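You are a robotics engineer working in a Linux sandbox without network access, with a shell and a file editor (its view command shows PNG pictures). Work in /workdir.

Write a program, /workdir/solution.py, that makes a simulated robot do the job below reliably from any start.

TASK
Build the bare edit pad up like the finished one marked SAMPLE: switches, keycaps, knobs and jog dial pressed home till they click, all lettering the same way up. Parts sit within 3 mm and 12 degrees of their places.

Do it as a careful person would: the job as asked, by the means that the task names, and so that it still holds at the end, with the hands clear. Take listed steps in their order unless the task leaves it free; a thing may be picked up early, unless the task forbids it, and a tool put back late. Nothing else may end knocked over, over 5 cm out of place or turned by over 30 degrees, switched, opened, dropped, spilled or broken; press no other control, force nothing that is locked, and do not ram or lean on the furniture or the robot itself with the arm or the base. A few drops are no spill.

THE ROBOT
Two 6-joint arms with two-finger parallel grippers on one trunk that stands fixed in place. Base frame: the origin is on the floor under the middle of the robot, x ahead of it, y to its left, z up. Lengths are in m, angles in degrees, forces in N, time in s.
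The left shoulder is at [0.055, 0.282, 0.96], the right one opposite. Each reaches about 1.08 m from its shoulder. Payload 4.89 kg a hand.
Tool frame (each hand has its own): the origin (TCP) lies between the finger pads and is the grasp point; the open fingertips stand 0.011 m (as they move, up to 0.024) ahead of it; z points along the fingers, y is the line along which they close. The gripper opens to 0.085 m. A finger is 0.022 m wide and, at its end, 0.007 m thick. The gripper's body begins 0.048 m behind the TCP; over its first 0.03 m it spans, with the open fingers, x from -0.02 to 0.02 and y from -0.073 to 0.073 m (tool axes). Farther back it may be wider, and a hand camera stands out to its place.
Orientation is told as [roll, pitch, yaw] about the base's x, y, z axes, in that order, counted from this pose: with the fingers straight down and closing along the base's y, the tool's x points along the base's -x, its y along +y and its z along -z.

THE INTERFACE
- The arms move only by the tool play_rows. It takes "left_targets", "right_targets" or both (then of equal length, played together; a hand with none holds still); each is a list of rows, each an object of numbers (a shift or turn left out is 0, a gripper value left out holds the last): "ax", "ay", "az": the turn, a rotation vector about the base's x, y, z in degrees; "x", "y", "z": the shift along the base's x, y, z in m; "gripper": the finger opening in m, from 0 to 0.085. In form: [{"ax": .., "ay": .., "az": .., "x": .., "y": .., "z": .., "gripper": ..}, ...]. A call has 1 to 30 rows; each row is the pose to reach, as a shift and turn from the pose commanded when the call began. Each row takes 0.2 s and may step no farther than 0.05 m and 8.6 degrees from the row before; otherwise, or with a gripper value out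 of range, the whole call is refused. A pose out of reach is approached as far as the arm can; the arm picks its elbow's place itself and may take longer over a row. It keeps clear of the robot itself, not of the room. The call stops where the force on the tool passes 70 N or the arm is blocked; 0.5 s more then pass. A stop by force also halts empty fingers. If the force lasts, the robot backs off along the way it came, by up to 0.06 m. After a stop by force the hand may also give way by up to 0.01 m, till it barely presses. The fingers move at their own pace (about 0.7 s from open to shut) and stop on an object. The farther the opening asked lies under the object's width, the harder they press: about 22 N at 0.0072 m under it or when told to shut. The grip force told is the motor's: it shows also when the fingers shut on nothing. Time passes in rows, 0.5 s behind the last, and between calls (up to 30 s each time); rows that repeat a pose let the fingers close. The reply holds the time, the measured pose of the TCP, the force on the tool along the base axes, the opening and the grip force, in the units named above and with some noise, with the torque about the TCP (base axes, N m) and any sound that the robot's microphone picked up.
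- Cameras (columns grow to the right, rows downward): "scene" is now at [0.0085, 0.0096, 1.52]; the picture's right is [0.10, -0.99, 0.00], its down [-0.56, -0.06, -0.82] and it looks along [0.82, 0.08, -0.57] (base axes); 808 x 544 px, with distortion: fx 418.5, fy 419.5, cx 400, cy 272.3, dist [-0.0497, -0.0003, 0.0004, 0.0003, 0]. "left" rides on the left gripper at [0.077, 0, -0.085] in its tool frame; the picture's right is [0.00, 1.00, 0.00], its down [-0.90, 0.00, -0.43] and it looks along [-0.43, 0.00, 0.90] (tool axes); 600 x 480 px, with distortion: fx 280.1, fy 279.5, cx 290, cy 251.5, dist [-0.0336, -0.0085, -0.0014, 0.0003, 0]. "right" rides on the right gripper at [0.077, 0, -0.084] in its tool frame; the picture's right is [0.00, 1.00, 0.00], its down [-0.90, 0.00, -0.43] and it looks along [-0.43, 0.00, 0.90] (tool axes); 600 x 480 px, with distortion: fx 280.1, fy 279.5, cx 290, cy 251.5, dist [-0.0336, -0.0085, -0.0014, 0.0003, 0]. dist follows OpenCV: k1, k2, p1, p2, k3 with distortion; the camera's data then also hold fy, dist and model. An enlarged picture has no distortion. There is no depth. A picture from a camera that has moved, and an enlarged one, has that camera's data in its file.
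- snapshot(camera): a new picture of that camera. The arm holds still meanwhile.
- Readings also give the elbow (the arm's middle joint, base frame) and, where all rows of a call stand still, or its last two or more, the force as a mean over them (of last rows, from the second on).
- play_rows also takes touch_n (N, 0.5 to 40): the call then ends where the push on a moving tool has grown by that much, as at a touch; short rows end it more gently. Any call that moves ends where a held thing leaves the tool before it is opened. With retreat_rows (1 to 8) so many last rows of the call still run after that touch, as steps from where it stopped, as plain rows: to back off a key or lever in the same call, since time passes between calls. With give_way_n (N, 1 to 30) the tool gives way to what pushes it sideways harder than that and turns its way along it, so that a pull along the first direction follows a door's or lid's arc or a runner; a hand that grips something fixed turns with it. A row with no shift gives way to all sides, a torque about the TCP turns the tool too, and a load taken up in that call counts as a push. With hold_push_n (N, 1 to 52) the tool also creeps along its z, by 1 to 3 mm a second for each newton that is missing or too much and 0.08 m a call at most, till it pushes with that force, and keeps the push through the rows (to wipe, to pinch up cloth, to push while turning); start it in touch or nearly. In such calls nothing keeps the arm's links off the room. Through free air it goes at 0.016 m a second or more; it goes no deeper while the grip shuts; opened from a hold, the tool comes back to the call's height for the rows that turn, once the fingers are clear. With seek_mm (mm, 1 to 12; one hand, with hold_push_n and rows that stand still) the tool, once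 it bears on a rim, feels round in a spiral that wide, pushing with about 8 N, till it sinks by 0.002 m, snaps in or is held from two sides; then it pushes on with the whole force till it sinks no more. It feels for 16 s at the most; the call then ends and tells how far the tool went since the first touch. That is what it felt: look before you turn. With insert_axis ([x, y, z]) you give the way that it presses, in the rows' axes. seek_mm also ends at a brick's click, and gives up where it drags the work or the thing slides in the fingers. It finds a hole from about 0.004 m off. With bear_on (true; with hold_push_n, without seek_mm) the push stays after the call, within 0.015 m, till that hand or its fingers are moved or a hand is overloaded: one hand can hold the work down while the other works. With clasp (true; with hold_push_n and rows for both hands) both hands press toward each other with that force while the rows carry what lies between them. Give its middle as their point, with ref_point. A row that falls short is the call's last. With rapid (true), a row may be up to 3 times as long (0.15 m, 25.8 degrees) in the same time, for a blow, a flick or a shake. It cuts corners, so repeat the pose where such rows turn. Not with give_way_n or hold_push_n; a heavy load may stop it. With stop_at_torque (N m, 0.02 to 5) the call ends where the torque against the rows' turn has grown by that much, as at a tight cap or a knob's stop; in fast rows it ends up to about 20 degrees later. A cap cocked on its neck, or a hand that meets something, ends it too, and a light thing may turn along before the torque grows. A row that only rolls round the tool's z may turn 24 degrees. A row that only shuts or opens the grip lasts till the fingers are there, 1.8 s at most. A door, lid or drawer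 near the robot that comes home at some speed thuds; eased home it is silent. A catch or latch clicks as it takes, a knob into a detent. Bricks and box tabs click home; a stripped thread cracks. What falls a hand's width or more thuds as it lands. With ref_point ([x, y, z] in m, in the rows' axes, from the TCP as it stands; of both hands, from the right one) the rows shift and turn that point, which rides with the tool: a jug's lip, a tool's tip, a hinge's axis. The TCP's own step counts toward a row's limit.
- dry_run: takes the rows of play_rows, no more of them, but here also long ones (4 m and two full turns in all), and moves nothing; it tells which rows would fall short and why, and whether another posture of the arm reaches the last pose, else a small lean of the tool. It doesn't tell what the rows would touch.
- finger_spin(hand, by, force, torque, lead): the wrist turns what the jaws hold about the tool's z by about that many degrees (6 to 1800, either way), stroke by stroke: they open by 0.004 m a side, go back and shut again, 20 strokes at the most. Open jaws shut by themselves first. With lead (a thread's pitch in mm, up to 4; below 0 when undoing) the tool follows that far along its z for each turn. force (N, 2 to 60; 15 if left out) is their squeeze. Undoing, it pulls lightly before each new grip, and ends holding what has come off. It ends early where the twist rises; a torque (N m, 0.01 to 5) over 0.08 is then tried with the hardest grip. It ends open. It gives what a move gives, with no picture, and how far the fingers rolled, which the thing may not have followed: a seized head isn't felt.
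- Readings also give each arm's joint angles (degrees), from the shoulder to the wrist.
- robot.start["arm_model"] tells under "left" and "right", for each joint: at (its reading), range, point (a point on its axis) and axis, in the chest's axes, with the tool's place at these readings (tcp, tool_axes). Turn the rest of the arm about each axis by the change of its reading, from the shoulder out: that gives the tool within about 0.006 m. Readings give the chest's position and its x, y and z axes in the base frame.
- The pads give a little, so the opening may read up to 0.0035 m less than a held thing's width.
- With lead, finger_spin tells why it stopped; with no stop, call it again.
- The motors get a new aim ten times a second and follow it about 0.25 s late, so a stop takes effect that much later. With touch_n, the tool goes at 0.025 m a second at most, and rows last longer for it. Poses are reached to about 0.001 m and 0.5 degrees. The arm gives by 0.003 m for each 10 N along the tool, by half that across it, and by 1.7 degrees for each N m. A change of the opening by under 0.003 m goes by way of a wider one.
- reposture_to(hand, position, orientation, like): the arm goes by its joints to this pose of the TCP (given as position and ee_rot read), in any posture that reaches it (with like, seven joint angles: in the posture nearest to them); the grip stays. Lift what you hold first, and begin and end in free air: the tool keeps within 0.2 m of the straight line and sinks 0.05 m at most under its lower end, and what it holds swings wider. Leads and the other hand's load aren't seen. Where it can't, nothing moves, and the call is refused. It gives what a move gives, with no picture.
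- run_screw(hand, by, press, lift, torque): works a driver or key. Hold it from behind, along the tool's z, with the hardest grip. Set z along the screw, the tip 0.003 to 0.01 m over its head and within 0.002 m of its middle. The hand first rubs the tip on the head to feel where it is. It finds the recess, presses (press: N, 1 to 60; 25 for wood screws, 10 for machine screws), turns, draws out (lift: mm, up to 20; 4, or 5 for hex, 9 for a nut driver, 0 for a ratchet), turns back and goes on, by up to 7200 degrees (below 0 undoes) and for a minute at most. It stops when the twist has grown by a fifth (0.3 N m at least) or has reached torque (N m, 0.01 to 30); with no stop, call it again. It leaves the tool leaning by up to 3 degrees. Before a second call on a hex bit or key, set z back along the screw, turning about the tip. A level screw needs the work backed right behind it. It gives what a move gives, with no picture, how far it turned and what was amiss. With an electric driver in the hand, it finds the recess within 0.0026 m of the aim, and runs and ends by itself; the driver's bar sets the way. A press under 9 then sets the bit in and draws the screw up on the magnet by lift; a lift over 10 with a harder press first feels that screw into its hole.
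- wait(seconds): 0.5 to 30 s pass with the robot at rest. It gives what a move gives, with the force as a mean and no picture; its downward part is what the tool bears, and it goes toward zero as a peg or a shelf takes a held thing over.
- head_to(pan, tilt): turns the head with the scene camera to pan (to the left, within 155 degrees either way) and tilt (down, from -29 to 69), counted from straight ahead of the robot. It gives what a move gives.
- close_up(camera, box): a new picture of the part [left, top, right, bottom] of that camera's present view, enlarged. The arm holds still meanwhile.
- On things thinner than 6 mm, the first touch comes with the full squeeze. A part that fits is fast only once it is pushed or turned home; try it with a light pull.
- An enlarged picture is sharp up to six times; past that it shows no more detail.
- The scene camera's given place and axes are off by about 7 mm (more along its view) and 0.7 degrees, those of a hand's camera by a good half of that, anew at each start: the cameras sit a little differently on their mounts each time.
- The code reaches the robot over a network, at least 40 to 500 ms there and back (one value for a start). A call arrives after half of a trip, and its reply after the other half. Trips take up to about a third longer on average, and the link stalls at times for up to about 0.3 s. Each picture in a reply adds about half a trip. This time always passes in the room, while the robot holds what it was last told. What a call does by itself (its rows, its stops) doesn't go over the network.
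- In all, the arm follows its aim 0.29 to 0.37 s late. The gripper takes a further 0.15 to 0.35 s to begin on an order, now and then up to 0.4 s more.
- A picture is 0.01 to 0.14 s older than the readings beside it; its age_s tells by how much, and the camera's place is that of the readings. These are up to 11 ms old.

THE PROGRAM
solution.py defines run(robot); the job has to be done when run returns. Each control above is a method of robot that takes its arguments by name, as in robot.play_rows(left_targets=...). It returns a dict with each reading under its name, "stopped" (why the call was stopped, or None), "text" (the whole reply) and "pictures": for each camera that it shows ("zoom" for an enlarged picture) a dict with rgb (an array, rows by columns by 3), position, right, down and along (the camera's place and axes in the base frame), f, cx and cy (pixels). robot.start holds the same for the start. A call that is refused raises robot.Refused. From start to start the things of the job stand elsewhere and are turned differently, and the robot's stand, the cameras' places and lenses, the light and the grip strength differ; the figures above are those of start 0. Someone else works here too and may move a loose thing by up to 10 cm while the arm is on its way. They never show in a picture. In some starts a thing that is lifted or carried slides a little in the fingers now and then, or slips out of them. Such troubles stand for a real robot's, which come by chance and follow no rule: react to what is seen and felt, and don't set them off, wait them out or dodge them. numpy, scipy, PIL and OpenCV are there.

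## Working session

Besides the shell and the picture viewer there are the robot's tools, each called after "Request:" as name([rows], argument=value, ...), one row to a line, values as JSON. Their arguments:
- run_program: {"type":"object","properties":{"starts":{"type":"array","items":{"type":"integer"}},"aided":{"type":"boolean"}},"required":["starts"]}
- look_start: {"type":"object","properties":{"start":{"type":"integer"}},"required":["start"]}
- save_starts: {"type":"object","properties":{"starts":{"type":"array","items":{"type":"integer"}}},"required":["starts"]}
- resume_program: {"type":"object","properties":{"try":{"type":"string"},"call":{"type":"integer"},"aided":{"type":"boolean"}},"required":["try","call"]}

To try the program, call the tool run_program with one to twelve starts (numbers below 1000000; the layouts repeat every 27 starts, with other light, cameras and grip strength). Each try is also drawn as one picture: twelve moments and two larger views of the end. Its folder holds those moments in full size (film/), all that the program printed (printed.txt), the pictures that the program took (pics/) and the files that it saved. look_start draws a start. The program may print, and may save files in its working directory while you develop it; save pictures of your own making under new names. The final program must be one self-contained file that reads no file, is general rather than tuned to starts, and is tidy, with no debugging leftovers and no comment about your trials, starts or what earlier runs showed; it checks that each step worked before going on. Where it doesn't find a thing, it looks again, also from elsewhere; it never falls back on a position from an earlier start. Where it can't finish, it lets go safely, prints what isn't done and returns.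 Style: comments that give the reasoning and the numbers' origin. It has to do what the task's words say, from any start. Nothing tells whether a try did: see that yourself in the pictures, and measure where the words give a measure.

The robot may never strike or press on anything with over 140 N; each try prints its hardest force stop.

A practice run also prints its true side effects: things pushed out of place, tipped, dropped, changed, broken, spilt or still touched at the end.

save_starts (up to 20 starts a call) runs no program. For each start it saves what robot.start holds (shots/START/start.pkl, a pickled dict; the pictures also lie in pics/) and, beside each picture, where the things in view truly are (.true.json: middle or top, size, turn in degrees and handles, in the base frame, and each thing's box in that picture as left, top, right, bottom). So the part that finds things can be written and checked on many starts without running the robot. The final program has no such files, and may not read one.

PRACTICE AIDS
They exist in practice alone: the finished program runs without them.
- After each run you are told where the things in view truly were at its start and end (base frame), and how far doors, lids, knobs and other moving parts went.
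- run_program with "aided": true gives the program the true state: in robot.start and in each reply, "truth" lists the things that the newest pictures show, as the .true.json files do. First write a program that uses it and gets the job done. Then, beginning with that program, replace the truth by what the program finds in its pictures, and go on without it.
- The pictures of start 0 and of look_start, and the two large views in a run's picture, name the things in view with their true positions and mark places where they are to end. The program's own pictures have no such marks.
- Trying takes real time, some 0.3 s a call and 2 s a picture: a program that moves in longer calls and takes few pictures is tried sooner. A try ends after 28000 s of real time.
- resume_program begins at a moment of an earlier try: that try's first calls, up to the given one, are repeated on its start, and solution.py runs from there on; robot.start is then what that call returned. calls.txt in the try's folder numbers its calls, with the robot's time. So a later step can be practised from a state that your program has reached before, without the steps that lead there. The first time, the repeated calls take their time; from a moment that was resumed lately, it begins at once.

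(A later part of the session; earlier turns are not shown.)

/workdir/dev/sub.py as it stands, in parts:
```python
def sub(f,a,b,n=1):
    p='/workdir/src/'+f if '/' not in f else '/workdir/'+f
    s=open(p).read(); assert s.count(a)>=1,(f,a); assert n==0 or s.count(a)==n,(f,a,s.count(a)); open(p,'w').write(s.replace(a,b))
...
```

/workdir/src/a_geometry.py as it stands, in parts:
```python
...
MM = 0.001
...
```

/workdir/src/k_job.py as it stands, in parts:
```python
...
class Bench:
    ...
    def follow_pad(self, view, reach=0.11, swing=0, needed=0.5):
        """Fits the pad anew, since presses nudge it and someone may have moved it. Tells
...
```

```bash
cd /workdir; cat src/j_plan.py src/k_job.py
```

```text
# ----------------------------------------------------------------------------
# Choosing grasps, and places to look from. Costs have no unit; as a yardstick,
# setting a part down to grasp it anew costs DETOUR.
# ----------------------------------------------------------------------------

DETOUR = 3.0
HOVER = 35 * MM       # from here the camera sees past the fingers what lies under them
OPENING = 7 * MM      # the fingers open by this much more than the part is wide
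TIP_CLEARANCE = 1.5 * MM


def clash(relief, poses, gap, margin=0.0):
    """A cost for how far the hand would reach into things at each pose. It is soft,
    because the relief is only a limit to what may be there."""
    fingers, rest = (points @ np.swapaxes(poses[..., :3, :3], -1, -2) + poses[..., None, :3, 3]
                     for points in hand_points(gap))
    # A near miss counts for about a third of a hit.
    tips = sum(weight * ramp(relief.depths(fingers, widening) + margin, 0, 5 * MM)
               for widening, weight in ((0, 80), (2, 30)))
    bulk = sum(weight * ramp(relief.depths(rest, widening) + margin, -8 * MM, 25 * MM)
               for widening, weight in ((2, 6), (10, 3)))
    return tips.mean(-1) + bulk.max(-1) + 6 * bulk.mean(-1)


def working_cost(arm, relief, poses, width):
    """The cost of coming straight down to each pose to grip or let go of a part."""
    cost = arm.effort(poses) + arm.effort(pose_of(UP * (HOVER + 5 * MM)) @ poses)
    possible = np.isfinite(cost)
    cost[possible] += clash(relief, poses[possible], width + OPENING)
    return cost


def finger_holds(kind, lean, clearances, shifts):
    """(cost, tool's pose in the part's frame) for a hand that leans about the line
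    along which it closes, with the fingers off the middle by each shift (mm). They cover
    as much of the flank as they can, yet keep each (tilt of the part, ground clearance)."""
    axes = turn(Y * lean) @ DOWNWARD
    across, _, ahead = axes.T
    half, foot, top = kind.flank
    flank = lattice(np.linspace(-half, half, 13), [0], np.linspace(foot, top, 9)) * MM
    grounds = [(turn(Y * tilt)[2], clearance) for tilt, clearance in clearances]
    for shift in shifts:
        tip = flank.mean(0) + shift * MM * across
        spares = [(tip @ up - FINGER_HALF_WIDTH * abs(across @ up)
                   - (kind.shape.corners @ up).min() - clearance) / -(ahead @ up)
                  for up, clearance in grounds]
        tip = tip + min(*spares, 12 * MM) * ahead
        inside = np.minimum((tip - flank) @ ahead, FINGER_HALF_WIDTH - abs((flank - tip) @ across))
        cover = ramp(inside, 0, 1 * MM).mean()
        yield (np.interp(cover, [0, 0.12, 0.55], [40, 8.5, 0]) + (shift / 6) ** 2,
               pose_of(tip - fingertip(kind.width) * ahead, axes))


@dataclass
class Grasp:
    cost: float                  # of the hold itself, and the least that is to come after it
    arm: Arm
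    hold: np.ndarray             # the tool's pose in the part's frame
    width: float                 # of the part between the fingers
    give: float = 3.5 * MM       # the opening may read less than that, as the pads give
    lying: np.ndarray = None     # how the part is to lie on a spot; None if it goes to its seat
    outlook: np.ndarray = 0.0    # for each spot, the added cost of going on from there


def seat_poses(pad, seat):
    return np.array([pad @ pose_of(seat.foot, turn(UP * angle))
                     for angle in range(0, 360, seat.kind.symmetry)])


def best_target(grasp, relief, targets, start):
    """The tool's pose that puts a held part into the cheapest of its possible poses; gives
    (cost, pose). Rolling the wrist from the tool's pose `start` only breaks ties."""
    poses = targets @ grasp.hold
    costs = (working_cost(grasp.arm, relief, poses, grasp.width) + grasp.outlook
             + grasp.arm.rolling(poses, start) / 500 + 2 * norm((poses - start)[:, :3, 3]))
    return costs.min(), poses[costs.argmin()]


class GraspPlanner:
    """Finds the grasp that brings a part to its seat, or else to one of the `spots`
    (level poses on the desk), where it can be grasped better."""

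    def __init__(self, arms, relief, kind, spots):
        self.arms, self.relief, self.kind, self.spots = arms, relief, kind, spots

    def choose(self, pose, targets, failed):
        """`targets` are the part's poses in its seat; `failed` are poses of the tool at
        which picking a part has gone wrong."""
        seating = self.seating(targets)
        options = seating if tilt_of(pose) < UPRIGHT else []
        if seating and len(self.spots):
            upright = self.outlook(seating, np.eye(4))
            options = options + self.righting(pose, upright)
            if tilt_of(pose) > 120:  # turning it over may take two grasps
                side = self.kind.shape.resting(turn(Y * 90))
                options += self.turning(pose, 100, self.outlook(self.righting(side, upright), side))
            options += self.freeing(pose, options)
        return self.cheapest(options, pose, failed)

    def seating(self, targets):
        """The ways to hold a part that can press it home."""
        kind, options = self.kind, []
        # A switch sinks into the pad, and the fingers must stay above that.
        clearance = max(TIP_CLEARANCE, 1.2 * MM - kind.home)
        spins = np.array([spun(np.eye(4), angle) for angle in range(0, 360, kind.grip_step)])
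        for lean, arm in itertools.product(range(-36, 37, 3), self.arms):
            for cost, hold in finger_holds(kind, lean, [(0, clearance)], range(-4, 5, 2)):
                costs = working_cost(arm, self.relief, targets[0] @ spins @ hold, kind.width)
                if kind.symmetry == kind.grip_step:
                    costs[:] = costs.min()
                costs += cost + (lean / kind.easy_lean) ** 2
                options += [Grasp(each, arm, spin @ hold, kind.width)
                            for each, spin in zip(costs, spins) if np.isfinite(each)]
        return options

    def outlook(self, options, lying):
        """For each spot, the cost of going on by one of the options if the part lay there."""
        return np.min([np.full(len(self.spots), 100.0)] + [
            grasp.cost + working_cost(arm, self.relief, self.spots @ lying @ grasp.hold, grasp.width)
            for arm in self.arms
            for grasp in sorted((g for g in options if g.arm is arm), key=lambda g: g.cost)[:16]], 0)

    def righting(self, pose, outlook):
        """The ways to set a part down upright, or so nearly that it settles on its foot."""
        return [grasp for share in (0, 0.5, 1)
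                for grasp in self.turning(pose, share * self.kind.settling, outlook + 2 * share)]

    def turning(self, pose, final_tilt, outlook):
        """The ways to turn a part about the line between the fingers and set it down."""
        kind, options = self.kind, []
        least, outlook = outlook.min(), outlook - outlook.min()
        for angle, slant in itertools.product(range(0, 360, max(kind.grip_step, 30)),
                                              range(-60, 61, 5)):
            frame = spun(np.eye(4), angle)
            up = (pose @ frame)[2, :3]
            tilt = np.degrees(np.arctan2(-up[0], up[2]))
            left, lean = np.copysign(final_tilt, tilt), slant - tilt
            if abs(lean + left) > 60 or abs(up[1]) > 0.7 or (left and abs(left) > abs(tilt) - 20):
                continue
            axes = turn(frame[:3, 1] * left)
            if final_tilt > 45:  # the outlook holds for a part whose top points along the spot's x
                axes = turn(-UP * heading(axes[:, 2])) @ axes
            lying = kind.shape.resting(axes)
            # The fingers may end a little under the part, which then has that far to fall.
            clearances = [(tilt, TIP_CLEARANCE), (left, -2 * MM)]
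            for cost, hold in finger_holds(kind, lean, clearances, range(-8, 9, 2)):
                fingers = apply(lying @ frame @ hold, hand_points(kind.width)[0])
                fall = max(TIP_CLEARANCE - fingers[:, 2].min(), 0)
                cost += (DETOUR + least + fall / (4 * MM) + (up[1] / 0.15) ** 2
                         + (slant ** 2 + (lean + left) ** 2) / 40 ** 2)
                options += [Grasp(cost, arm, frame @ hold, kind.width, outlook=outlook,
                                  lying=shifted(lying, UP * fall)) for arm in self.arms]
        return options

    def freeing(self, pose, sequels):
        """The ways to lift a part anyhow out of a tight place, by its ends or across its
        corners, and to set it down as it lies. It may swing round between the fingers."""
        shape, options = self.kind.shape, []
        corners, lying = apply(pose, shape.corners), shape.resting(pose[:3, :3])
        outlook = self.outlook(sequels, lying)
        least, outlook = outlook.min(), outlook - outlook.min()
        narrowest = np.ptp(shape.corners, axis=0).min()
        for yaw, lean, shift in lattice(range(0, 360, 15), range(-40, 41, 10), range(-8, 9, 4)):
            level = turn(UP * (heading(pose[:3, 1]) + yaw))
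            low, high = (corners @ level).min(0), (corners @ level).max(0)
            width, axes = round(high[1] - low[1], 4), level @ turn(Y * lean) @ DOWNWARD
            # Leaning fingers hold with their lower corner, so that goes toward the middle.
            tip = level @ ((low + high) / 2 + X * (shift - 0.15 * lean) * MM)
            tip[2] = low[2] + TIP_CLEARANCE + FINGER_HALF_WIDTH * abs(axes[2, 0])
            hold = inverse(pose) @ pose_of(tip - fingertip(width) * axes[:, 2], axes)
            cost = (2 * DETOUR + least + 10 * (width / narrowest - 1)
                    + (lean / 12) ** 2 + (shift / 5) ** 2)
            options += [Grasp(cost, arm, hold, width, width - narrowest / 2, lying, outlook)
                        for arm in self.arms]
        return options

    def cheapest(self, options, pose, failed):
        """Adds the cost of gripping the part where it lies, and of setting it down."""
        starts = pose @ np.reshape([grasp.hold for grasp in options], (-1, 4, 4))
        costs = np.array([grasp.cost for grasp in options])
        for arm, width in {(grasp.arm, grasp.width) for grasp in options}:
            these = np.array([(grasp.arm, grasp.width) == (arm, width) for grasp in options])
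            costs[these] += (working_cost(arm, self.relief, starts[these], width)
                             + norm((starts[these] - arm.aim)[:, :3, 3])
                             + abs(arm.posture(starts[these])[1]) / 1000)
        for tool in failed:  # the fingertips shouldn't come down at the same place again
            apart = norm((starts - tool) @ [0, 0, fingertip(0), 1])
            costs += 6 * ramp(apart, 8 * MM, 0) * ramp(abs(starts[:, :, 1] @ tool[:, 1]), 0.8, 1)
        best_cost, best = np.inf, None
        for number in np.argsort(costs):
            cost, grasp = costs[number], options[number]
            if cost >= best_cost:
                break
            if grasp.lying is not None:
                cost += best_target(grasp, self.relief, self.spots @ grasp.lying, starts[number])[0]
            if cost < best_cost:
                best_cost, best = cost, grasp
        if best is None:
            raise Mishap("it is out of reach")
        return best


def poses_of(places, axes):
    poses = np.tile(np.eye(4), (len(axes), 1, 1))
    poses[:, :3, :3], poses[:, :3, 3] = axes, places
    return poses


def pressing_pose(arm, relief, point):
    """The best pose for the shut fingertips to bear on a point; gives (cost, pose).
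    Where the hand has to lean, they bear with their lower edge."""
    yaws, leans = lattice(range(0, 360, 15), range(-30, 31, 5)).T
    axes = turn(np.outer(yaws, UP)) @ turn(np.outer(leans, Y)) @ DOWNWARD
    edge = -np.sign(leans)[:, None] * (FINGER_HALF_WIDTH - 1 * MM)
    poses = poses_of(point - edge * axes[..., 0] - fingertip(0) * axes[..., 2], axes)
    costs = (arm.effort(poses) + arm.effort(pose_of(UP * HOVER) @ poses) + (leans / 10) ** 2
             + clash(relief, poses, 0, margin=-1 * MM) + arm.rolling(poses, arm.aim) / 300)
    return costs.min(), poses[costs.argmin()]


def viewpoint(arm, relief, point, distance, other_eyes=(), wish=None):
    """A pose from which the hand's camera sees a point well above the fingers, from
    another side than `other_eyes`; gives (cost, pose). `wish` is a yaw and lean to
    keep near; without it the view is as steep, and the turn as small, as may be."""
    outward = unit((point - arm.base) * [1, 1, 0])
    camera = arm.camera.mount[:3, 3]
    sight = unit(np.array([-0.28, 0, 1]))  # in the tool's frame; the fingers begin at -0.55
    yaws, leans, swings, farther = lattice(range(-150, 151, 25), range(-10, 51, 10),
                                           (-15, 0, 15), (1, 1.2, 1.45, 1.8)).T
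    axes = (turn(np.outer(leans, np.cross(outward, UP)) + np.outer(swings, outward))
            @ turn(np.outer(yaws + heading(outward), UP)) @ DOWNWARD)
    rays = axes @ sight
    poses = poses_of(point - rays * (distance * farther)[:, None] - axes @ camera, axes)
    costs = arm.effort(poses) + clash(relief, poses, 0.06, margin=20 * MM) + 3 * (farther - 1)
    on_ray = point - rays[:, None] * np.arange(0.04, 0.16, 0.01)[:, None]
    costs += 3 * (relief.depths(on_ray) > 0).any(1)
    if wish:
        costs += ((yaws - wish[0]) / 40) ** 2 + ((leans - wish[1]) / 20) ** 2 + (swings / 20) ** 2
    else:
        costs += (6 * (1 + rays[:, 2]) + arm.rolling(poses, arm.aim) / 150
                  + (leans ** 2 + swings ** 2) / 50 ** 2)
    for eye in other_eyes:
        costs += 4 * ramp(norm(rays - unit(point - eye)), 0.45, 0.1)
    return costs.min(), poses[costs.argmin()]


# ----------------------------------------------------------------------------
# Knowing where things are
# ----------------------------------------------------------------------------

NO_LOAD = np.zeros((0, 3))


class Bench:
    """The arms, and what is known of the desk, the pad and the sample."""
    LOOK = 0.19  # from the camera to what it examines: the fingers then clear the pad

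    def __init__(self, robot):
        self.robot = robot
        self.head = Camera(robot, "scene")
        self.arms = [Arm(robot, side) for side in ("left", "right")]
        for arm in self.arms:
            arm.camera = HandCamera(robot, arm)
        self.arm = None  # the one that is out over the desk
        self.pad = self.sample = self.desk = None
        self.seats = seats_for([])
        self.calibrated = False

    def get_bearings(self):
        for arm in self.arms:
            arm.move(arm.parking)
        head_sighting = self.find_pad_and_sample()
        self.survey()
        seen_from_head = self.socket_middle()
        nearer, farther = sorted(self.arms, key=lambda arm: norm(seen_from_head - arm.base))
        self.calibrate(nearer, height_known=False)
        if norm((self.socket_middle() - seen_from_head)[:2]) < 35 * MM:  # or it was moved meanwhile
            self.head.mount_error = solve_mount([head_sighting], self.pad, [0.01] * 4)[0]
        # The farther arm can't vary its lean enough to tell the height by itself.
        self.calibrate(farther, height_known=True)
        self.calibrated = True
        self.survey()

    def socket_middle(self):
        return apply(self.pad, SOCKETS.mean(0))

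    def head_close_ups(self):
        """Close-ups of the room that the arms reach, from the middle outward."""
        below_shoulders = self.arms[0].base[2] - 0.17
        for pan in (0, 35, -35):
            self.robot.head_to(pan=pan, tilt=41)
            self.head.snapshot()
            for x, y in itertools.product((0.85, 0.6, 1.1), (0.12, -0.12, 0.36, -0.36)):
                yield self.head.close_up(turn(UP * pan) @ [x, y, below_shoulders], 0.44)

    def find_pad_and_sample(self):
        """Gives the head's view of the sockets, to calibrate it later."""
        for view in self.head_close_ups():
            found = find_sockets(view)
            if found:
                view = self.head.close_up(apply(found[0], SOCKETS.mean(0)), 0.34)
                found = find_sockets(view)
            if found:
                _, (self.pad, sockets) = best_of(
                    (search([view], BARE, [reading[0]], 2 * MM, 2 * MM)[0][0], reading)
                    for reading in (found, half_turned(*found)))
                self.head.wood = wood_shade(view, self.pad)
                self.read_sample()
                return view, sockets
        raise Mishap("the bare pad is nowhere to be seen")

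    def read_sample(self):
        for view in self.head_close_ups():
            for rough in sample_poses(view)[:1]:
                sample = fit_sample(self.head.close_up(apply(rough, SOCKETS.mean(0)), 0.34))
                if sample is None:
                    continue
                view = self.head.close_up(sample[:3, 3], 0.25)
                self.sample = refine([view], FINISHED, sample, (X, Y, UP), (X, Y, UP))
                keycaps = read_keycaps(view, self.sample)
                if len({kind.name for kind in keycaps}) == len(keycaps):
                    self.seats = seats_for(keycaps)
                    return
        raise Mishap("the sample can't be read")

    def calibrate(self, arm, height_known):
        """Finds how the hand's camera sits on its mount, which is off by more than
        the parts allow, from views of the sockets with the hand turned four ways."""
        for attempt in range(4):
            sightings = []
            for distance, wish in ((0.3, (0, 0)), (0.2, (-100, 0)), (0.2, (0, 30)),
                                   (0.2, (100, 0))):
                self.look_at(self.socket_middle(), distance + 0.02 * attempt, arm, wish=wish)
                for width in (0.15, 0.36):
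                    view = arm.camera.close_up(self.socket_middle(), width)
                    found = find_sockets(view)
                    if found:
                        _, (self.pad, sockets) = best_of(
                            (reading[0][:3, 0] @ self.pad[:3, 0], reading)
                            for reading in (found, half_turned(*found)))
                        if height_known:
                            self.pad[2, 3] = self.desk.height + PAD_HEIGHT
                        self.desk.set_height(self.pad)
                        sightings.append((view, sockets))
                        break
            if len(sightings) >= (4 if attempt < 2 else 3):
                spread = [100, 100, 0.01 if height_known else 100, 100]
                mount_error, pad, miss = solve_mount(sightings, self.pad, spread)
                # A larger miss means that the pad was moved between the views.
                if miss < 0.5 * MM:
                    arm.camera.mount_error, self.pad = mount_error, pad
                    arm.camera.wood = wood_shade(arm.camera.snapshot(), pad)
                    self.desk.set_height(pad)
                    return
        raise Mishap("the %s camera can't be calibrated" % arm.side)

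    def survey(self):
        """Maps the desk anew from the head."""
        self.use(None)
        self.robot.head_to(pan=float(heading(self.pad[:3, 3])), tilt=41)
        self.head.snapshot()
        if self.calibrated:
            self.follow_pad(self.head.close_up(self.pad[:3, 3], 0.5), swing=45)
        self.desk = Desk(self.pad, self.sample)
        for y in (-0.45, -0.15, 0.15, 0.45):
            self.desk.add(self.head.close_up(self.pad[:3, 3] + [-0.02, y, 0], 0.55), self.pad)
        self.desk.find_edge()

    def relief(self, left_out=()):
        return Relief(self.desk, [(pad_shape(self.seats), self.pad), (SAMPLE_ROOM, self.sample)],
                      left_out)

    def use(self, arm):
        """Only one arm works at a time; the other one waits beside the trunk."""
        if self.arm not in (arm, None):
            self.travel(self.arm.parking)
        self.arm = arm

    def travel(self, goal, gap=None, load=NO_LOAD):
        """Takes the working arm to a pose, as high as the hand and its `load` (points
        in the tool's frame) must go to pass 15 mm over all that is on the way."""
        arm = self.arm
        way = [arm.aim] + arm.way_between(arm.aim, goal)
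        halfway = [(a + b) / 2 for a, b in zip(way, way[1:])]
        points, relief = np.vstack([*hand_points(arm.gap), load]), self.relief()
        lifts = [(relief.depths(apply(pose, points), widening=10).max() + 15 * MM, pose)
                 for pose in way[1:-1] + halfway]
        height = max([pose[2, 3] + lift for lift, pose in lifts if lift > 0], default=0)
        corners = [arm.aim]
        for pose in [arm.drawn_in(shifted(p, UP * max(height - p[2, 3], 0))) for p in way] + [goal]:
            if not np.allclose(pose, corners[-1], atol=1e-5):
                corners.append(pose)
        rows = [row for a, b in zip(corners, corners[1:]) for row in arm.way_between(a, b)]
        reply = arm.play(rows or [goal], gap)
        if reply["stopped"] or not np.allclose(arm.aim, goal, atol=1e-4):
            raise Mishap("the arm didn't arrive: %s" % reply["stopped"])

    def look_at(self, point, distance=LOOK, arm=None, **wishes):
        """Brings a hand's camera over a point; the working arm's, if it can go there."""
        relief, options = self.relief(), []
        for each in [arm] if arm else self.arms:
            cost, pose = viewpoint(each, relief, point, distance, **wishes)
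            options.append((-cost - (each is not self.arm), each, pose))
        merit, arm, pose = best_of(options)
        if not np.isfinite(merit):
            raise Mishap("no hand can look there")
        self.use(arm)
        self.travel(pose, gap=0.06)
        return arm.camera

    def follow_pad(self, view, reach=0.11, swing=0, needed=0.5):
        """Fits the pad anew, since presses nudge it and someone may have moved it. Tells
        whether the picture shows it within `reach`, and turned by `swing` at the most."""
        shape = pad_shape(self.seats)
        yaws = range(-swing, swing + 1, 3)
        rough = search([view], shape, [spun(self.pad, yaw) for yaw in yaws], reach, 1.7 * MM)
        near = [spun(best_of(rough)[1], yaw) for yaw in np.arange(-3.2, 3.3, 0.8)]
        starts = self.pad, best_of(search([view], shape, near, 5 * MM, 1 * MM))[1]
        poses = [refine([view], shape, start, reach=1.5 * MM) for start in starts]
        score, pose = best_of((agreement(view, shape, pose), pose) for pose in poses)
        if score > needed:
            self.pad = pose
        return score > needed

    def seek_pad(self, load=NO_LOAD):
        """Looks for the pad from where the hand is, then from higher up and elsewhere."""
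        eyes = []
        for distance in (None, 0.3, 0.3, 0.36):
            if distance:
                _, pose = viewpoint(self.arm, self.relief(), self.pad[:3, 3], distance, eyes)
                self.travel(pose, load=load)
            view = self.arm.camera.snapshot()
            view.hide(apply(self.arm.tool, load))
            if self.follow_pad(view, needed=0.58) or self.follow_pad(view, swing=45):
                self.desk.add(view, self.pad)
                return
            eyes.append(view.eye)
        raise Mishap("the pad is out of sight")

    def seat_at(self, kind, pose):
        """The seat into which a part at this pose has sunk, or None."""
        place = (inverse(self.pad) @ pose)[:3, 3]
        for seat in self.seats:
            if (seat.kind is kind and tilt_of(pose) < UPRIGHT
                    and norm((place - seat.foot)[:2]) < 3 * MM
                    and place[2] < kind.home + 0.7 * kind.stroke):
                return seat
        return None

    def candidates(self, kind, passed, hints):
        """The likely places of a loose part, best first, without those `passed`."""
        seats = apply(self.pad, [seat.place for seat in self.seats])
        twins = [p for p, seat in zip(seats, self.seats) if seat.done and seat.kind is kind]
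        places = []
        for score, place in self.desk.likely_places(kind, self.pad):
            ground = place - UP * Desk.PART_MIDDLE
            if (top_of(SAMPLE_ROOM.planes[0], self.sample, ground) > 60 * MM
                    or any(norm((place - other)[:2]) < 14 * MM for other in twins + passed)):
                continue
            if norm((seats - place)[:, :2]).min() < 10 * MM:
                score *= 0.4  # more likely a piece of the pad
            distance = norm(place - hints[-1]) if hints else 0.15 * norm(place - self.pad[:3, 3])
            places.append((score * np.exp(-distance / 0.4), place))
        return [place for _, place in sorted(places, key=lambda pair: -pair[0])]

    def examine(self, kind, place):
        """Looks at a place from two sides; gives (quality, pose) of a loose part of
        this kind there."""
        views, heights = [], self.desk.height + kind.shape.middle[2] + np.arange(0, 46, 3) * MM
        on_pad = top_of(CASE.planes[0], self.pad, place * [1, 1, 0]) > 0
        place = np.r_[place[:2], heights[0] + on_pad * PAD_HEIGHT]
        for _ in range(2):
            camera = self.look_at(place, other_eyes=[view.eye for view in views],
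                                  arm=self.arm if views else None)
            self.desk.add(camera.snapshot(), self.pad)
            views.append(camera.close_up(place, 0.07 + 1.6 * kind.width))
            score, place = locate(views, kind, place, heights if views[1:] else [place[2]])
            if score < 0.2:
                return 0, None
        quality, seen, pose = identify(views, kind, {seat.kind for seat in self.seats}, place,
                                       self.desk.height, self.desk.height + on_pad * PAD_HEIGHT)
        if seen is not kind or quality < FAIR_FIT:
            return 0, None
        if pose[2, 3] > self.desk.height + PAD_HEIGHT / 2 and tilt_of(pose) < UPRIGHT:
            # So high up, it may be a fitted part on a pad that has been moved.
            self.seek_pad()
            seat = self.seat_at(kind, pose)
            if seat and seat.done:
                return 0, None
        if kind.grip_step < 90 and tilt_of(pose) > UPRIGHT:
            pose = spun(pose, heading(pose[2, :2]))  # a round part: so that its y is level
        return quality, pose

    def sweep(self):
        """Adds views from above to the map: the head can't see behind things."""
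        for y, x in itertools.product((0.4, 0.2, 0, -0.2, -0.4), (-0.08, 0.1)):
            with suppress(Mishap):
                camera = self.look_at(self.pad[:3, 3] + [x, y, 0], 0.25)
                self.desk.add(camera.snapshot(), self.pad)

    def find(self, kind, hints):
        """The pose of a loose part, or None. It looks at the hinted places, then at the
        likely ones, and takes a doubtful fit only if none of them holds a sure one.
        Failing that it maps the desk anew, from the head and then also from the hands."""
        for thoroughness in range(3):
            if thoroughness:
                self.survey()
            if thoroughness == 2:
                self.sweep()
            passed, fits = [], [(0, None)]
            for count in range(6 + 4 * thoroughness):
                places = hints[count:] or self.candidates(kind, passed, hints)
                if not places or fits[-1][0] > SURE_FIT:
                    break
                if count >= len(hints):
                    passed.append(places[0])
                with suppress(Mishap):
                    fits.append(self.examine(kind, places[0]))
            _, pose = best_of(fits)
            if pose is not None:
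                return pose
        return None
```

```bash
cd /workdir; cat src/l_build.py; cat dev/mock.py; cat dev/odd.sh dev/sub.py
```

```text
# ----------------------------------------------------------------------------
# Building up the pad
# ----------------------------------------------------------------------------

class Builder:
    FEEL = 5         # N; a touch that ends a move toward the desk or the pad
    PRESS = 12       # N; the parts click at 5 to 8, and round ones slide in the fingers from 15
    HOME = 1.3 * MM  # a part that hasn't clicked rests 2.3 mm or more over its home

    def __init__(self, bench):
        self.bench = bench
        self.kind = self.grasp = None  # what the working hand holds, and how
        self.failed_picks = []         # the tool's poses

    @property
    def arm(self):
        return self.bench.arm

    @property
    def held(self):
        return self.arm.tool @ inverse(self.grasp.hold)

    @property
    def load(self):
        return apply(inverse(self.grasp.hold), self.kind.shape.corners) if self.kind else NO_LOAD

    def build(self):
        seats = self.bench.seats
        for again in range(3):
            for seat in seats:
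                if not seat.done and (seat.under is None or seat.under.done):
                    self.fill(seat, [apply(self.bench.pad, seat.place)] if again else [])
            with suppress(Mishap):
                self.review()
            if all(seat.done for seat in seats):
                break

    def review(self):
        """Looks at every part on top once more: a finger may have dislodged it since."""
        bench = self.bench
        covered = [seat.under for seat in bench.seats if seat.done]
        bench.look_at(bench.pad[:3, 3])
        bench.seek_pad()
        for seat in bench.seats:
            if seat.done and seat not in covered:
                bench.look_at(apply(bench.pad, seat.foot))
                seat.done = self.is_home(seat, clicked=True)

    def fill(self, seat, hints):
        """Gets a part into its seat. `hints` are places to look for it first."""
        bench, kind = self.bench, seat.kind
        for _ in range(10):
            pose = None if seat.done else bench.find(kind, hints)
            if pose is None:
                return
            hints = [apply(pose, kind.shape.middle)]
            try:
                # Out of a seat comes nothing but a keycap that sits the wrong way round.
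                there = bench.seat_at(kind, pose)
                if there:
                    there.done = self.is_home(there, clicked=False)
                    if there.done or kind.lettering is None:
                        continue
                spots = bench.desk.free_spots(kind, bench.pad[:3, 3] - 0.1 * X)
                planner = GraspPlanner(bench.arms, bench.relief([(kind.shape, pose)]), kind, spots)
                grasp = planner.choose(pose, seat_poses(bench.pad, seat), self.failed_picks)
                self.pick(kind, pose, grasp)
                if grasp.lying is None:
                    hints = [apply(bench.pad, seat.place)]  # a stray part may block the seat
                    seat.done = self.insert(seat)
                else:
                    hints = [self.set_down(spots @ grasp.lying)]
            except Mishap as mishap:
                print("%s: %s; trying again" % (kind.name, mishap))
                hints += self.let_go()

    def pick(self, kind, pose, grasp):
        bench, arm, shape = self.bench, grasp.arm, kind.shape
        bench.use(arm)
        self.failed_picks.append(pose @ grasp.hold)  # until it has worked
        bench.travel(shifted(pose @ grasp.hold, UP * HOVER), grasp.width + OPENING)
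        view = arm.camera.close_up(apply(pose, shape.middle), 0.04 + kind.width)
        if view.shows(edge_pixels(view, shape, pose)[1]).mean() > 0.5:
            pose = refine([view], shape, pose, reach=1.5 * MM)
            if agreement(view, shape, pose) < 0.45:
                raise Mishap("it is no longer where it was")
        goal = pose @ grasp.hold
        above = shifted(goal, UP * min(np.ptp(apply(pose, shape.corners)[:, 2]), HOVER))
        for stage in (above, goal):
            if arm.move(stage, touch_n=self.FEEL)["stopped"] and (arm.tool - stage)[2, 3] > 2 * MM:
                raise Mishap("the fingers met something")
            arm.settle(stage)
        arm.set_gap(0)
        # The fingers centre the part between them; across them it stays where it was.
        miss = (inverse(goal) @ arm.tool)[:3, 3]
        self.kind, self.grasp = kind, replace(grasp, hold=grasp.hold @ pose_of(miss * [1, 0, 1]))
        if not self.grips():
            self.release()
            raise Mishap("the fingers didn't close on its sides")
        arm.rise(HOVER)
        if not self.grips():
            raise Mishap("it slipped as it was lifted")
        self.failed_picks.pop()

    def grips(self):
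        return -self.grasp.give < self.arm.gap - self.grasp.width < 2 * MM

    def check_hold(self, view):
        """Takes a small shift of the part in the fingers into account. One picture
        can't tell a shift across the fingers from one along them, so after a larger
        one the part has to be gripped anew."""
        if not self.grips():
            raise Mishap("it has slipped")
        shape = self.kind.shape
        starts = self.held, search([view], shape, [self.held], 9 * MM, 0.7 * MM)[0][1]
        score, pose = best_of((agreement(view, shape, pose), pose) for pose in
                              (refine([view], shape, start, turns=()) for start in starts))
        if score > agreement(view, shape, self.held) + 0.15:
            if norm((pose - self.held)[:3, 3]) > 2 * MM:
                raise Mishap("it has slid in the fingers")
            self.grasp.hold = inverse(pose) @ self.arm.tool

    def placing_pose(self, targets):
        return best_target(self.grasp, self.bench.relief(), targets, self.arm.aim)

    def hover(self, cost, goal):
        if not np.isfinite(cost):
            raise Mishap("its place is out of reach")
        self.bench.travel(shifted(goal, UP * HOVER), load=self.load)

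    def hover_over_pad(self, plan):
        """Brings the hand over the pose that `plan` gives, and plans again if the pad
        has moved meanwhile. Gives that pose in the pad's frame."""
        bench = self.bench
        for _ in range(3):
            cost, goal = plan()
            on_pad = inverse(bench.pad) @ goal
            self.hover(cost, goal)
            bench.seek_pad(self.load)
            if np.allclose(bench.pad @ on_pad, goal, atol=[0.05, 0.05, 0.05, 3 * MM]):
                return on_pad
        raise Mishap("the pad doesn't stay in its place")

    def come_close(self, goal, kind):
        """Lowers the hand till the part would be just clear of its socket or shaft."""
        ready = shifted(goal, UP * (kind.stroke + 3 * MM))
        if self.arm.move(ready, touch_n=self.FEEL)["stopped"]:
            raise Mishap("it met something over its place")
        self.arm.settle(ready)

    def insert(self, seat):
        """Presses the held part into its seat; tells whether it is home."""
        bench, arm, kind = self.bench, self.arm, seat.kind
        on_pad = self.hover_over_pad(lambda: self.placing_pose(seat_poses(bench.pad, seat)))
        self.come_close(bench.pad @ on_pad, kind)
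        part_on_pad = on_pad @ inverse(self.grasp.hold)
        # Part and pad in one picture: what error the camera still has cancels out.
        view = arm.camera.close_up(apply(bench.pad, seat.foot) + 25 * MM * arm.tool[:3, 0], 0.13)
        self.check_hold(view)
        view.hide(apply(arm.tool, self.load))
        if not bench.follow_pad(view, reach=3 * MM):
            raise Mishap("the pad has moved")
        goal = bench.pad @ part_on_pad @ self.grasp.hold
        self.come_close(goal, kind)
        clicked = self.press()
        deep = (arm.tool - goal)[2, 3] < self.HOME
        if not (clicked or deep or self.is_stuck()):
            raise Mishap("it doesn't go in")
        self.release()
        return self.is_home(seat, clicked=clicked and deep)

    def press(self):
        """Feels the held part into its seat and presses it; tells whether it clicked."""
        arm = self.arm
        reply = arm.play([arm.aim] * 10, hold_push_n=self.PRESS, seek_mm=4, insert_axis=[0, 0, -1])
        arm.aim = arm.tool
        return "snap" in reply["text"]

    def is_stuck(self):
        """A light pull, too short to lift the pad by more than a hair."""
        arm, start = self.arm, self.arm.aim
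        reply = arm.play([shifted(start, UP * 3 * MM)] * 4)
        stuck = reply[arm.side + "_force"][2] < -2.5
        if stuck:
            arm.move(start)
        return stuck

    def is_home(self, seat, clicked):
        """A part that clicked and shows in its place is home. The microphone can miss a
        click, and a picture can be unclear: then the fingertips decide."""
        kind, home = seat.kind, self.bench.pad @ pose_of(seat.foot)
        view = self.arm.camera.close_up(apply(home, kind.shape.middle), 0.04 + kind.width)
        _, start = search([view], kind.shape, [home], 3 * MM, 0.7 * MM)[0]
        quality, _, pose = best_of(judged([view], kind, refine([view], kind.shape, each))
                                   for each in (home, start))
        if quality > FAIR_FIT:
            if kind.lettering is not None and angle_between(pose[:3, 0], home[:3, 0]) > 45:
                return False
            if clicked and norm((pose - home)[:3, 3]) < 2.5 * MM:
                return True
        return self.push_home(seat)

    def push_home(self, seat):
        """Presses on the part with the shut fingertips; tells whether its top is then
        as high as it should be."""
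        bench, arm, kind = self.bench, self.arm, seat.kind
        top = seat.foot + 2 * kind.shape.middle
        arm.set_gap(0)
        on_pad = self.hover_over_pad(
            lambda: pressing_pose(arm, bench.relief(), apply(bench.pad, top)))
        goal = bench.pad @ on_pad
        self.come_close(goal, kind)
        # The rows go on past home, because the arm gives by up to 0.7 mm for each newton.
        heights = np.arange(kind.stroke + 1 * MM, -0.7 * MM * self.PRESS, -2 * MM)
        arm.play([shifted(goal, UP * height) for height in heights], touch_n=self.PRESS)
        height = (arm.tool - goal)[2, 3]
        arm.rise(HOVER)
        return abs(height) < self.HOME

    def set_down(self, targets):
        """Gives the place where the part now lies."""
        cost, goal = self.placing_pose(targets)
        self.hover(cost, goal)
        self.arm.move(shifted(goal, -UP * MM), touch_n=self.FEEL)
        return self.release()

    def release(self):
        """Opens the fingers just enough and lifts them off; gives the part's place."""
        place = apply(self.held, self.kind.shape.middle)
        self.arm.set_gap(min(max(self.grasp.width, self.arm.gap) + OPENING, 0.085))
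        self.kind = self.grasp = None
        self.arm.rise(HOVER)
        return place

    def let_go(self):
        """After a mishap: gets the hand clear, and puts what it still holds on the desk.
        Gives the places where that part is likely to be."""
        arm, kind = self.arm, self.kind
        if arm:
            arm.rise(HOVER)
        if not kind:
            return []
        self.grasp.outlook = 0.0
        spots = self.bench.desk.free_spots(kind, self.held[:3, 3])
        for _ in range(2):
            if arm.gap > 4 * MM and len(spots):
                with suppress(Mishap):
                    return [self.set_down(spots @ kind.shape.resting(self.held[:3, :3]))]
        if arm.gap > 4 * MM:  # no free spot can be reached: down onto what lies beneath
            arm.move(shifted(arm.aim, UP * (self.bench.desk.height - self.held[2, 3])),
                     touch_n=self.FEEL)
        return [self.release()]


def run(robot):
    bench = Bench(robot)
    builder = Builder(bench)
    try:
        bench.get_bearings()
        builder.build()
    except (Mishap, robot.Refused) as trouble:
        print("Stopped:", trouble)
    with suppress(Mishap):
        builder.let_go()
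        bench.use(None)
    missing = [seat.kind.name for seat in bench.seats if not seat.done]
    print("Not done: " + ", ".join(missing) if missing else "The pad is built up.")
"""Kinematic stand-in for the robot, to catch logic errors offline."""
import sys,os,pickle,json,glob,time
os.chdir('/workdir'); exec(compile(open('solution.py').read(),'solution.py','exec'))
RGB=dict(red=(175,25,22),orange=(215,100,18),yellow=(190,145,20),green=(50,115,50),blue=(45,80,140),purple=(110,55,125),white=(215,190,160),black=(28,26,25),grey=(125,115,105),pad=(72,72,72),wood=(178,132,78),tray=(85,52,35))
def faces_of(h):
    H=ConvexHull(h); out=[]
    for e in np.unique(H.equations.round(5),axis=0):
        p=h[abs(h@e[:3]+e[3])<2e-5]; c=p.mean(0); a=unit(p[0]-c); b=np.cross(e[:3],a)
        out.append((e[:3],p[np.argsort(np.arctan2((p-c)@b,(p-c)@a))]))
    return out
class Thing:
    def __init__(s,name,shape,cols,pose,kind=None,word=None):
        s.name,s.shape,s.pose,s.kind,s.word=name,shape,pose,kind,word; s.bodies=[(faces_of(h),RGB[c],h.mean(0)) for h,c in zip(shape.hulls,cols)]; s.on=None; s.cols=cols
CAPS=list(zip('blue orange purple white red green black yellow'.split(),'UNDO MARK SOLO SAVE REC PLAY STOP LOOP'.split()))
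def part(i,pose):
    if i<8: return Thing('switch',SWITCH.shape,['black','white','red'],pose,SWITCH)
    if i<16: k=keycap(CAPS[i-8][0]); return Thing(k.name,k.shape,[CAPS[i-8][0]],pose,k,CAPS[i-8][1])
    return Thing('knob',KNOB.shape,['black'],pose,KNOB) if i<18 else Thing('dial',DIAL.shape,['grey'],pose,DIAL)
SEATS=seats_for([keycap(c) for c,_ in CAPS])
class Mock:
    class Refused(Exception): pass
    def __init__(s,seed,trouble):
        s.rng=r=np.random.default_rng(seed); s.trouble=trouble; st=pickle.load(open('shots/0/start.pkl','rb')); s.start=st; s.clock=0
        s.tool={k:pose_of(st[k+'_position'],DOWNWARD) for k in('left','right')}; s.gap=dict(left=.085,right=.085); s.held={}
        s.lens={k:View(st['pictures'][k]) for k in('left','right','scene')}; s.mount={k:inverse(s.tool[k])@s.lens[k].given for k in s.tool}
        s.err={k:pose_of(r.normal(0,.003,3),turn(r.normal(0,.3,3))) for k in s.lens}; s.headpose=s.lens['scene'].given
        P=np.array([r.uniform(.795,.895),r.uniform(0,.2),.78]); s.edge=P[0]-.16
        s.pad=Thing('pad',BARE,['pad']+['grey']*6,pose_of(P+UP*PAD_HEIGHT,turn(UP*(-90 if seed%5 else r.uniform(-180,180)))))
        S=pose_of(P+[r.uniform(-.04,.07),r.uniform(-.29,-.225),.069],turn(UP*(-90+r.uniform(-8,8)))@turn(X*62))
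        box=lambda c,hx,hy,h,at:Thing(c,body('grey',[(hy,0),(hy,h)],longer=hx-hy),[c],pose_of(P+at))
        s.things=[s.pad,Thing('sample',CASE,['pad'],S),box('tray',36,75,12,[-.05,.2,0]),box('yellow',40,60,35,[.21,.2,0]),box('pad',90,75,50,[.25,.38,0]),box('black',90,90,60,[.08,-.58,0])]
        fixed=list(s.things); s.things+=[part(i,S@pose_of(x.foot)) for i,x in enumerate(SEATS)]; s.parts=[]
        for i in range(19):
            t=part(i,np.eye(4))
            while True:
                p=P+[r.uniform(-.14,.12),r.uniform(-.44,.05) if 8<=i<16 else r.uniform(-.1,.42),0]
                if all(norm(p-o.pose[:3,3])>.016+(t.kind.width+o.kind.width)/2 for o in s.parts) and not (p[1]<P[1]-.1 and p[0]>S[0,3]-.06) and not any((top_of(o.shape.planes[0],o.pose,p+grid(.02+t.kind.width/2,.005))>0).any() for o in fixed): break
            t.pose=shifted(t.shape.resting(turn(UP*r.uniform(0,360))@turn(Y*(r.choice(t.kind.tipped) if r.random()<trouble else 0))),p); s.parts.append(t)
        s.things+=s.parts; s.kin={k:Arm(s,k) for k in s.tool}
    def reply(s,stopped=None,text='',**k):
        d=dict(stopped=stopped,text=text,clock=s.clock,**k)
        for a in s.tool: d.update({a+'_position':s.tool[a][:3,3].copy(),a+'_ee_rot':Rotation.from_matrix(s.tool[a][:3,:3]@DOWNWARD).as_euler('xyz',degrees=True),a+'_finger_gap':s.gap[a],a+'_force':[0,0,0]})
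        return d
    def wait(s,seconds): s.clock+=seconds; return s.reply()
    def head_to(s,pan,tilt): s.headpose=pose_of([.0085,.0096,1.52],turn(UP*pan)@turn(Y*tilt)@np.array([[0,0,1],[-1,0,0],[0,-1,0.]])); return s.reply()
    def snapshot(s,camera): return dict(stopped=None,text='',pictures={camera:s.render(camera,[0,0,*s.lens[camera].size])})
    def close_up(s,camera,box): return dict(stopped=None,text='',pictures=dict(zoom=s.render(camera,box)))
    def render(s,cam,box):
        L=s.lens[cam]; k=L.size[0]/(box[2]-box[0]); G=s.headpose if cam=='scene' else s.tool[cam]@s.mount[cam]
        im=np.full(L.rgb.shape,25,np.uint8); pic=dict(rgb=im[:8,:8],position=G[:3,3],right=G[:3,0],down=G[:3,1],along=G[:3,2],f=L.focal[0]*k,cx=(L.centre[0]-box[0])*k,cy=(L.centre[1]-box[1])*k)
        v=View(pic,s.err[cam]); im=cv2.resize(im,None,fx=3,fy=3)
        def poly(p,c):
            if ((p-v.eye)@v.pose[:3,2]).min()>.01: cv2.fillConvexPoly(im,((v.project(p)*3+1)*16).round().astype(np.int32),tuple(map(float,c)),cv2.LINE_8,4)
        sq=np.array([[-1,-1,0],[1,-1,0],[1,1,0],[-1,1,0.]])
        for c in lattice(s.edge+.05+np.arange(6)*.1,np.arange(-8,10)*.1,[.78]): poly(c+sq*.0502,RGB['wood'])
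        for t in sorted(s.things,key=lambda t:(t.kind is not None,t.word is not None and (t.on is not None or t not in s.parts),-norm(apply(t.pose,t.shape.middle)-v.eye))):
            e=apply(inverse(t.pose),v.eye); order=range(len(t.bodies))
            for j in order if e[2]>.005 else order[::-1]:
                for n,p in t.bodies[j][0]:
                    if n@(e-p[0])>0: poly(apply(t.pose,p),np.array(t.bodies[j][1])*(.75+.28*(t.pose[:3,:3]@n)@[-.3,.3,.9]))
                if t.name=='switch' and j==1 and e[2]>.0116: poly(apply(t.pose,sq*.0035+UP*.0116),RGB['red'])
                if t.name=='pad' and j==0:
                    for c in SOCKETS: poly(apply(t.pose,c+sq*.0082),(170,160,150)); poly(apply(t.pose,c+sq*.0075),(12,12,12))
            if t.word and e[2]>.012 and (t.pose[:3,3]-v.eye)@v.pose[:3,2]>.03:
                w=cv2.getTextSize(t.word,0,2,6)[0][0]; T=np.zeros((56,w),np.uint8); cv2.putText(T,t.word,(0,49),0,2,255,7)
                H=cv2.getPerspectiveTransform(np.float32([[0,56],[w,56],[w,0],[0,0]]),np.float32(v.project(apply(t.pose,sq*[.006,.0021,0]+UP*.0113))*3+1))
                im[cv2.warpPerspective(T,H,im.shape[1::-1],flags=cv2.INTER_NEAREST)>127]=(30,30,30) if t.cols[0] in('orange','yellow','white') else RGB['white']
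        im=cv2.GaussianBlur(cv2.resize(im,tuple(L.size),interpolation=cv2.INTER_AREA),(0,0),.8)
        pic['rgb']=np.uint8((im+s.rng.normal(0,1.5,im.shape)).clip(0,255)); return pic
    def land(s,t,tilt=None):
        R=t.pose[:3,:3]; now=tilt_of(t.pose); tilt=min((0,*t.kind.tipped),key=lambda a:abs(a-now)) if tilt is None else tilt
        ax=unit(np.cross(UP,R[:,2])) if 3<now<177 else R[:,1]; c=apply(t.pose,t.shape.middle); c[2]=.78
        R=turn(ax*tilt)@turn(-unit(np.cross(UP,R[:,2]))*now)@R
        t.pose=shifted(t.shape.resting(R),c+UP*max(top_of(o.shape.planes[0],o.pose,c) for o in s.things[:3:2]))
    def play_rows(s,left_targets=None,right_targets=None,**kw):
        a='left' if left_targets else 'right'; rows=left_targets or right_targets; T0=s.tool[a]; text=''; assert len(rows)<=30; s.clock+=.7
        if len(rows)>8 and s.rng.random()<s.trouble/3:
            t=s.pad if s.rng.random()<.3 else s.rng.choice(s.parts)
            if t.on is None and a not in s.held:
                t.pose=shifted(spun(t.pose,s.rng.uniform(-15,15)),s.rng.uniform(-.025,.025,3)*[1,1,0]); _log('MOCK moved',t.name)
                for o in s.parts:
                    if o.on is not None: o.pose=s.pad.pose@o.on
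        if 'seek_mm' in kw:
            if a not in s.held: return s.reply('seek')
            t,G=s.held[a]
            for x in SEATS:
                q=inverse(s.pad.pose)@t.pose
                if x.kind.name==t.kind.name and norm((q[:3,3]-x.foot)[:2])<.003:
                    q[:3,3]=x.foot; t.on=q; t.pose=s.pad.pose@q; s.tool[a]=t.pose@inverse(G); return s.reply('seek','heard: snap' if s.rng.random()<.9 else '')
            return s.reply('seek')
        for r in rows:
            T=pose_of(T0[:3,3]+[r.get(k,0) for k in 'xyz'],turn([r.get('a'+k,0) for k in 'xyz'])@T0[:3,:3]); s.clock+=.2
            if norm((T-s.tool[a])[:3,3])>.05 or norm(turn_of(T[:3,:3]@s.tool[a][:3,:3].T))>8.6: raise s.Refused('step')
            st,ro=s.kin[a].posture(T)
            if st>.817 or abs(ro)>175: return s.reply('short %.3f %.0f'%(st,ro))
            s.tool[a]=T
            pts=apply(T,np.vstack(hand_points(s.gap[a])))
            if pts[:,2].min()<.779: _log('MOCK hits desk')
            for o in s.things:
                if norm(o.pose[:3,3]-T[:3,3])<.25 and o is not s.held.get(a,[0])[0] and kw.get('touch_n',0)<10:
                    q=apply(inverse(o.pose),pts); d=min((q@p[:,:3].T+p[:,3]).max(1).min() for p in o.shape.planes)
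                    if d<-.0005: _log('MOCK hits',o.name,'%.1f'%(d/MM))
            if a not in s.held and kw.get('touch_n',0)>=10:
                tip=apply(T,UP*fingertip(0))
                for o in s.parts:
                    top=apply(o.pose,2*o.shape.middle)
                    if norm((tip-top)[:2])<.012 and pts[:,2].min()<top[2]: s.tool[a]=shifted(T,UP*(top[2]-pts[:,2].min())); return s.reply('touch')
            if a in s.held:
                t,G=s.held[a]; t.pose=T@G
                if kw.get('touch_n',0)>=10:
                    for x in SEATS:
                        q=inverse(s.pad.pose)@t.pose
                        if x.kind.name==t.kind.name and norm((q[:3,3]-x.foot)[:2])<.001 and q[2,3]<x.foot[2]:
                            q[:3,3]=x.foot; t.on=q; t.pose=s.pad.pose@q; s.tool[a]=t.pose@inverse(G); return s.reply('touch','heard: snap')
                if not kw and t.on is None and t.pose[2,3]>.8 and s.rng.random()<s.trouble/40:
                    del s.held[a]; s.gap[a]=0; s.land(t,s.rng.choice([0,*t.kind.tipped])); _log('MOCK drop',t.name,_p(t.pose)); return s.reply('left the tool')
            if 'gripper' in r:
                g=r['gripper']
                if a in s.held:
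                    if g>s.gap[a]:
                        t=s.held.pop(a)[0]; s.gap[a]=g
                        if t.on is None: s.land(t)
                else:
                    for t in s.parts:
                        c=apply(inverse(T)@t.pose,t.shape.middle)
                        if t.on is None and g<t.kind.width<s.gap[a] and abs(c[0])<.013 and abs(c[1])<.004 and 0<c[2]<.028: s.held[a]=(t,inverse(T)@t.pose); g=t.kind.width
                    s.gap[a]=g
        return s.reply(None,text)
if __name__=='__main__':
    seed=int(sys.argv[1]); m=Mock(seed,float(sys.argv[2])); d=f'/tmp/mock{seed}'; os.makedirs(d,exist_ok=True); os.chdir(d); open('log.txt','w')
    run(m); print('mock',seed,'seated',sum(t.on is not None for t in m.parts),'cap yaws',[round(heading(t.on[:3,0])) for t in m.parts[8:16] if t.on is not None],'clock',round(m.clock))
#!/bin/sh
# unusual events of runs
for f in /workdir/runs/$1*/log.txt; do echo "== $f  nothing: $(grep -c nothing $f) setdowns: $(grep -c 'set down' $f) surveys: $(grep -c survey $f)"; grep -E "MISHAP|False|push_home|Traceback|  ! " $f | grep -vE "it sank and bears again.*snap|the force on the tool changed" | cut -c1-${2:-150}; done
def sub(f,a,b,n=1):
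    p='/workdir/src/'+f if '/' not in f else '/workdir/'+f
    s=open(p).read(); assert s.count(a)>=1,(f,a); assert n==0 or s.count(a)==n,(f,a,s.count(a)); open(p,'w').write(s.replace(a,b))
def between(f,a,b,new):
    p='/workdir/src/'+f if '/' not in f else '/workdir/'+f
    s=open(p).read(); i=s.index(a); j=s.index(b,i+1) if b else len(s); open(p,'w').write(s[:i]+new+s[j:])
```

```bash
cd /workdir; export OMP_NUM_THREADS=1; python - <<'E'
exec(open('dev/sub.py').read())
sub('k_job.py',"def follow_pad(self, view, reach=0.11, swing=0, needed=0.5):","def follow_pad(self, view, reach=0.11, swing=0, needed=0.56):")
sub('k_job.py',"if self.follow_pad(view, needed=0.58) or self.follow_pad(view, swing=45):","if self.follow_pad(view, needed=0.59) or self.follow_pad(view, swing=45):")
sub('l_build.py',"if not bench.follow_pad(view, reach=3 * MM):","if not bench.follow_pad(view, reach=3 * MM, needed=0.5):")
E
dev/build.sh dev/debug.py; grep -h " pad " runs/015*/log.txt | awk '{print $6}' | sort -n | head -20 | tr '\n' ' '; (python dev/mock.py 1 0.0 > /tmp/m1.txt 2>&1 & python dev/mock.py 2 0.15 > /tmp/m2.txt 2>&1; wait); cat /tmp/m1.txt /tmp/m2.txt; grep -E "MISHAP|MOCK|Trace" /tmp/mock1/log.txt /tmp/mock2/log.txt | cut -c1-150 | head -50
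```

```text
2063 solution.py
-0.2 0. 0.30 0.30 0.60 0.62 0.62 0.63 0.64 0.64 0.64 0.64 0.64 0.65 0.65 0.65 0.66 0.67 0.67 0.67 The pad is built up.
mock 1 seated 19 cap yaws [0, 0, 0, 0, 0, 0, 0, 0] clock 569
The pad is built up.
mock 2 seated 19 cap yaws [0, 0, 0, 0, 0, 0, 0, 0] clock 917
/tmp/mock1/log.txt: 456   385 MISHAP it has slid in the fingers
/tmp/mock2/log.txt:  69    65 MOCK drop switch [722.5 -35.4 787.8] yaw -161.8 tilt 90.0
/tmp/mock2/log.txt:  69    66 MISHAP it slipped as it was lifted
/tmp/mock2/log.txt: 230   200 MOCK drop switch [793.1 148.  792.8] yaw -174.9 tilt 141.0
/tmp/mock2/log.txt: 230   202 MISHAP the arm didn't arrive: left the tool
/tmp/mock2/log.txt: 238   207 MOCK moved dial
/tmp/mock2/log.txt: 268   237 MOCK drop switch [745.4  49.2 789.8] yaw -141.3 tilt 90.0
/tmp/mock2/log.txt: 268   239 MISHAP the arm didn't arrive: left the tool
/tmp/mock2/log.txt: 289   253 MOCK hits switch -1.1
/tmp/mock2/log.txt: 303   266 MOCK moved switch
/tmp/mock2/log.txt: 353   309 MOCK moved purple keycap
/tmp/mock2/log.txt: 707   649 MOCK drop red keycap [768.4 -31.5 791.3] yaw 52.5 tilt 180.0
/tmp/mock2/log.txt: 707   650 MISHAP the arm didn't arrive: left the tool
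/tmp/mock2/log.txt: 730   667 MOCK hits pad -4.0
/tmp/mock2/log.txt: 731   668 MOCK hits pad -10.6
/tmp/mock2/log.txt: 732   669 MOCK hits pad -10.6
/tmp/mock2/log.txt: 732   669 MOCK hits pad -7.7
/tmp/mock2/log.txt: 955   874 MOCK moved pad
```

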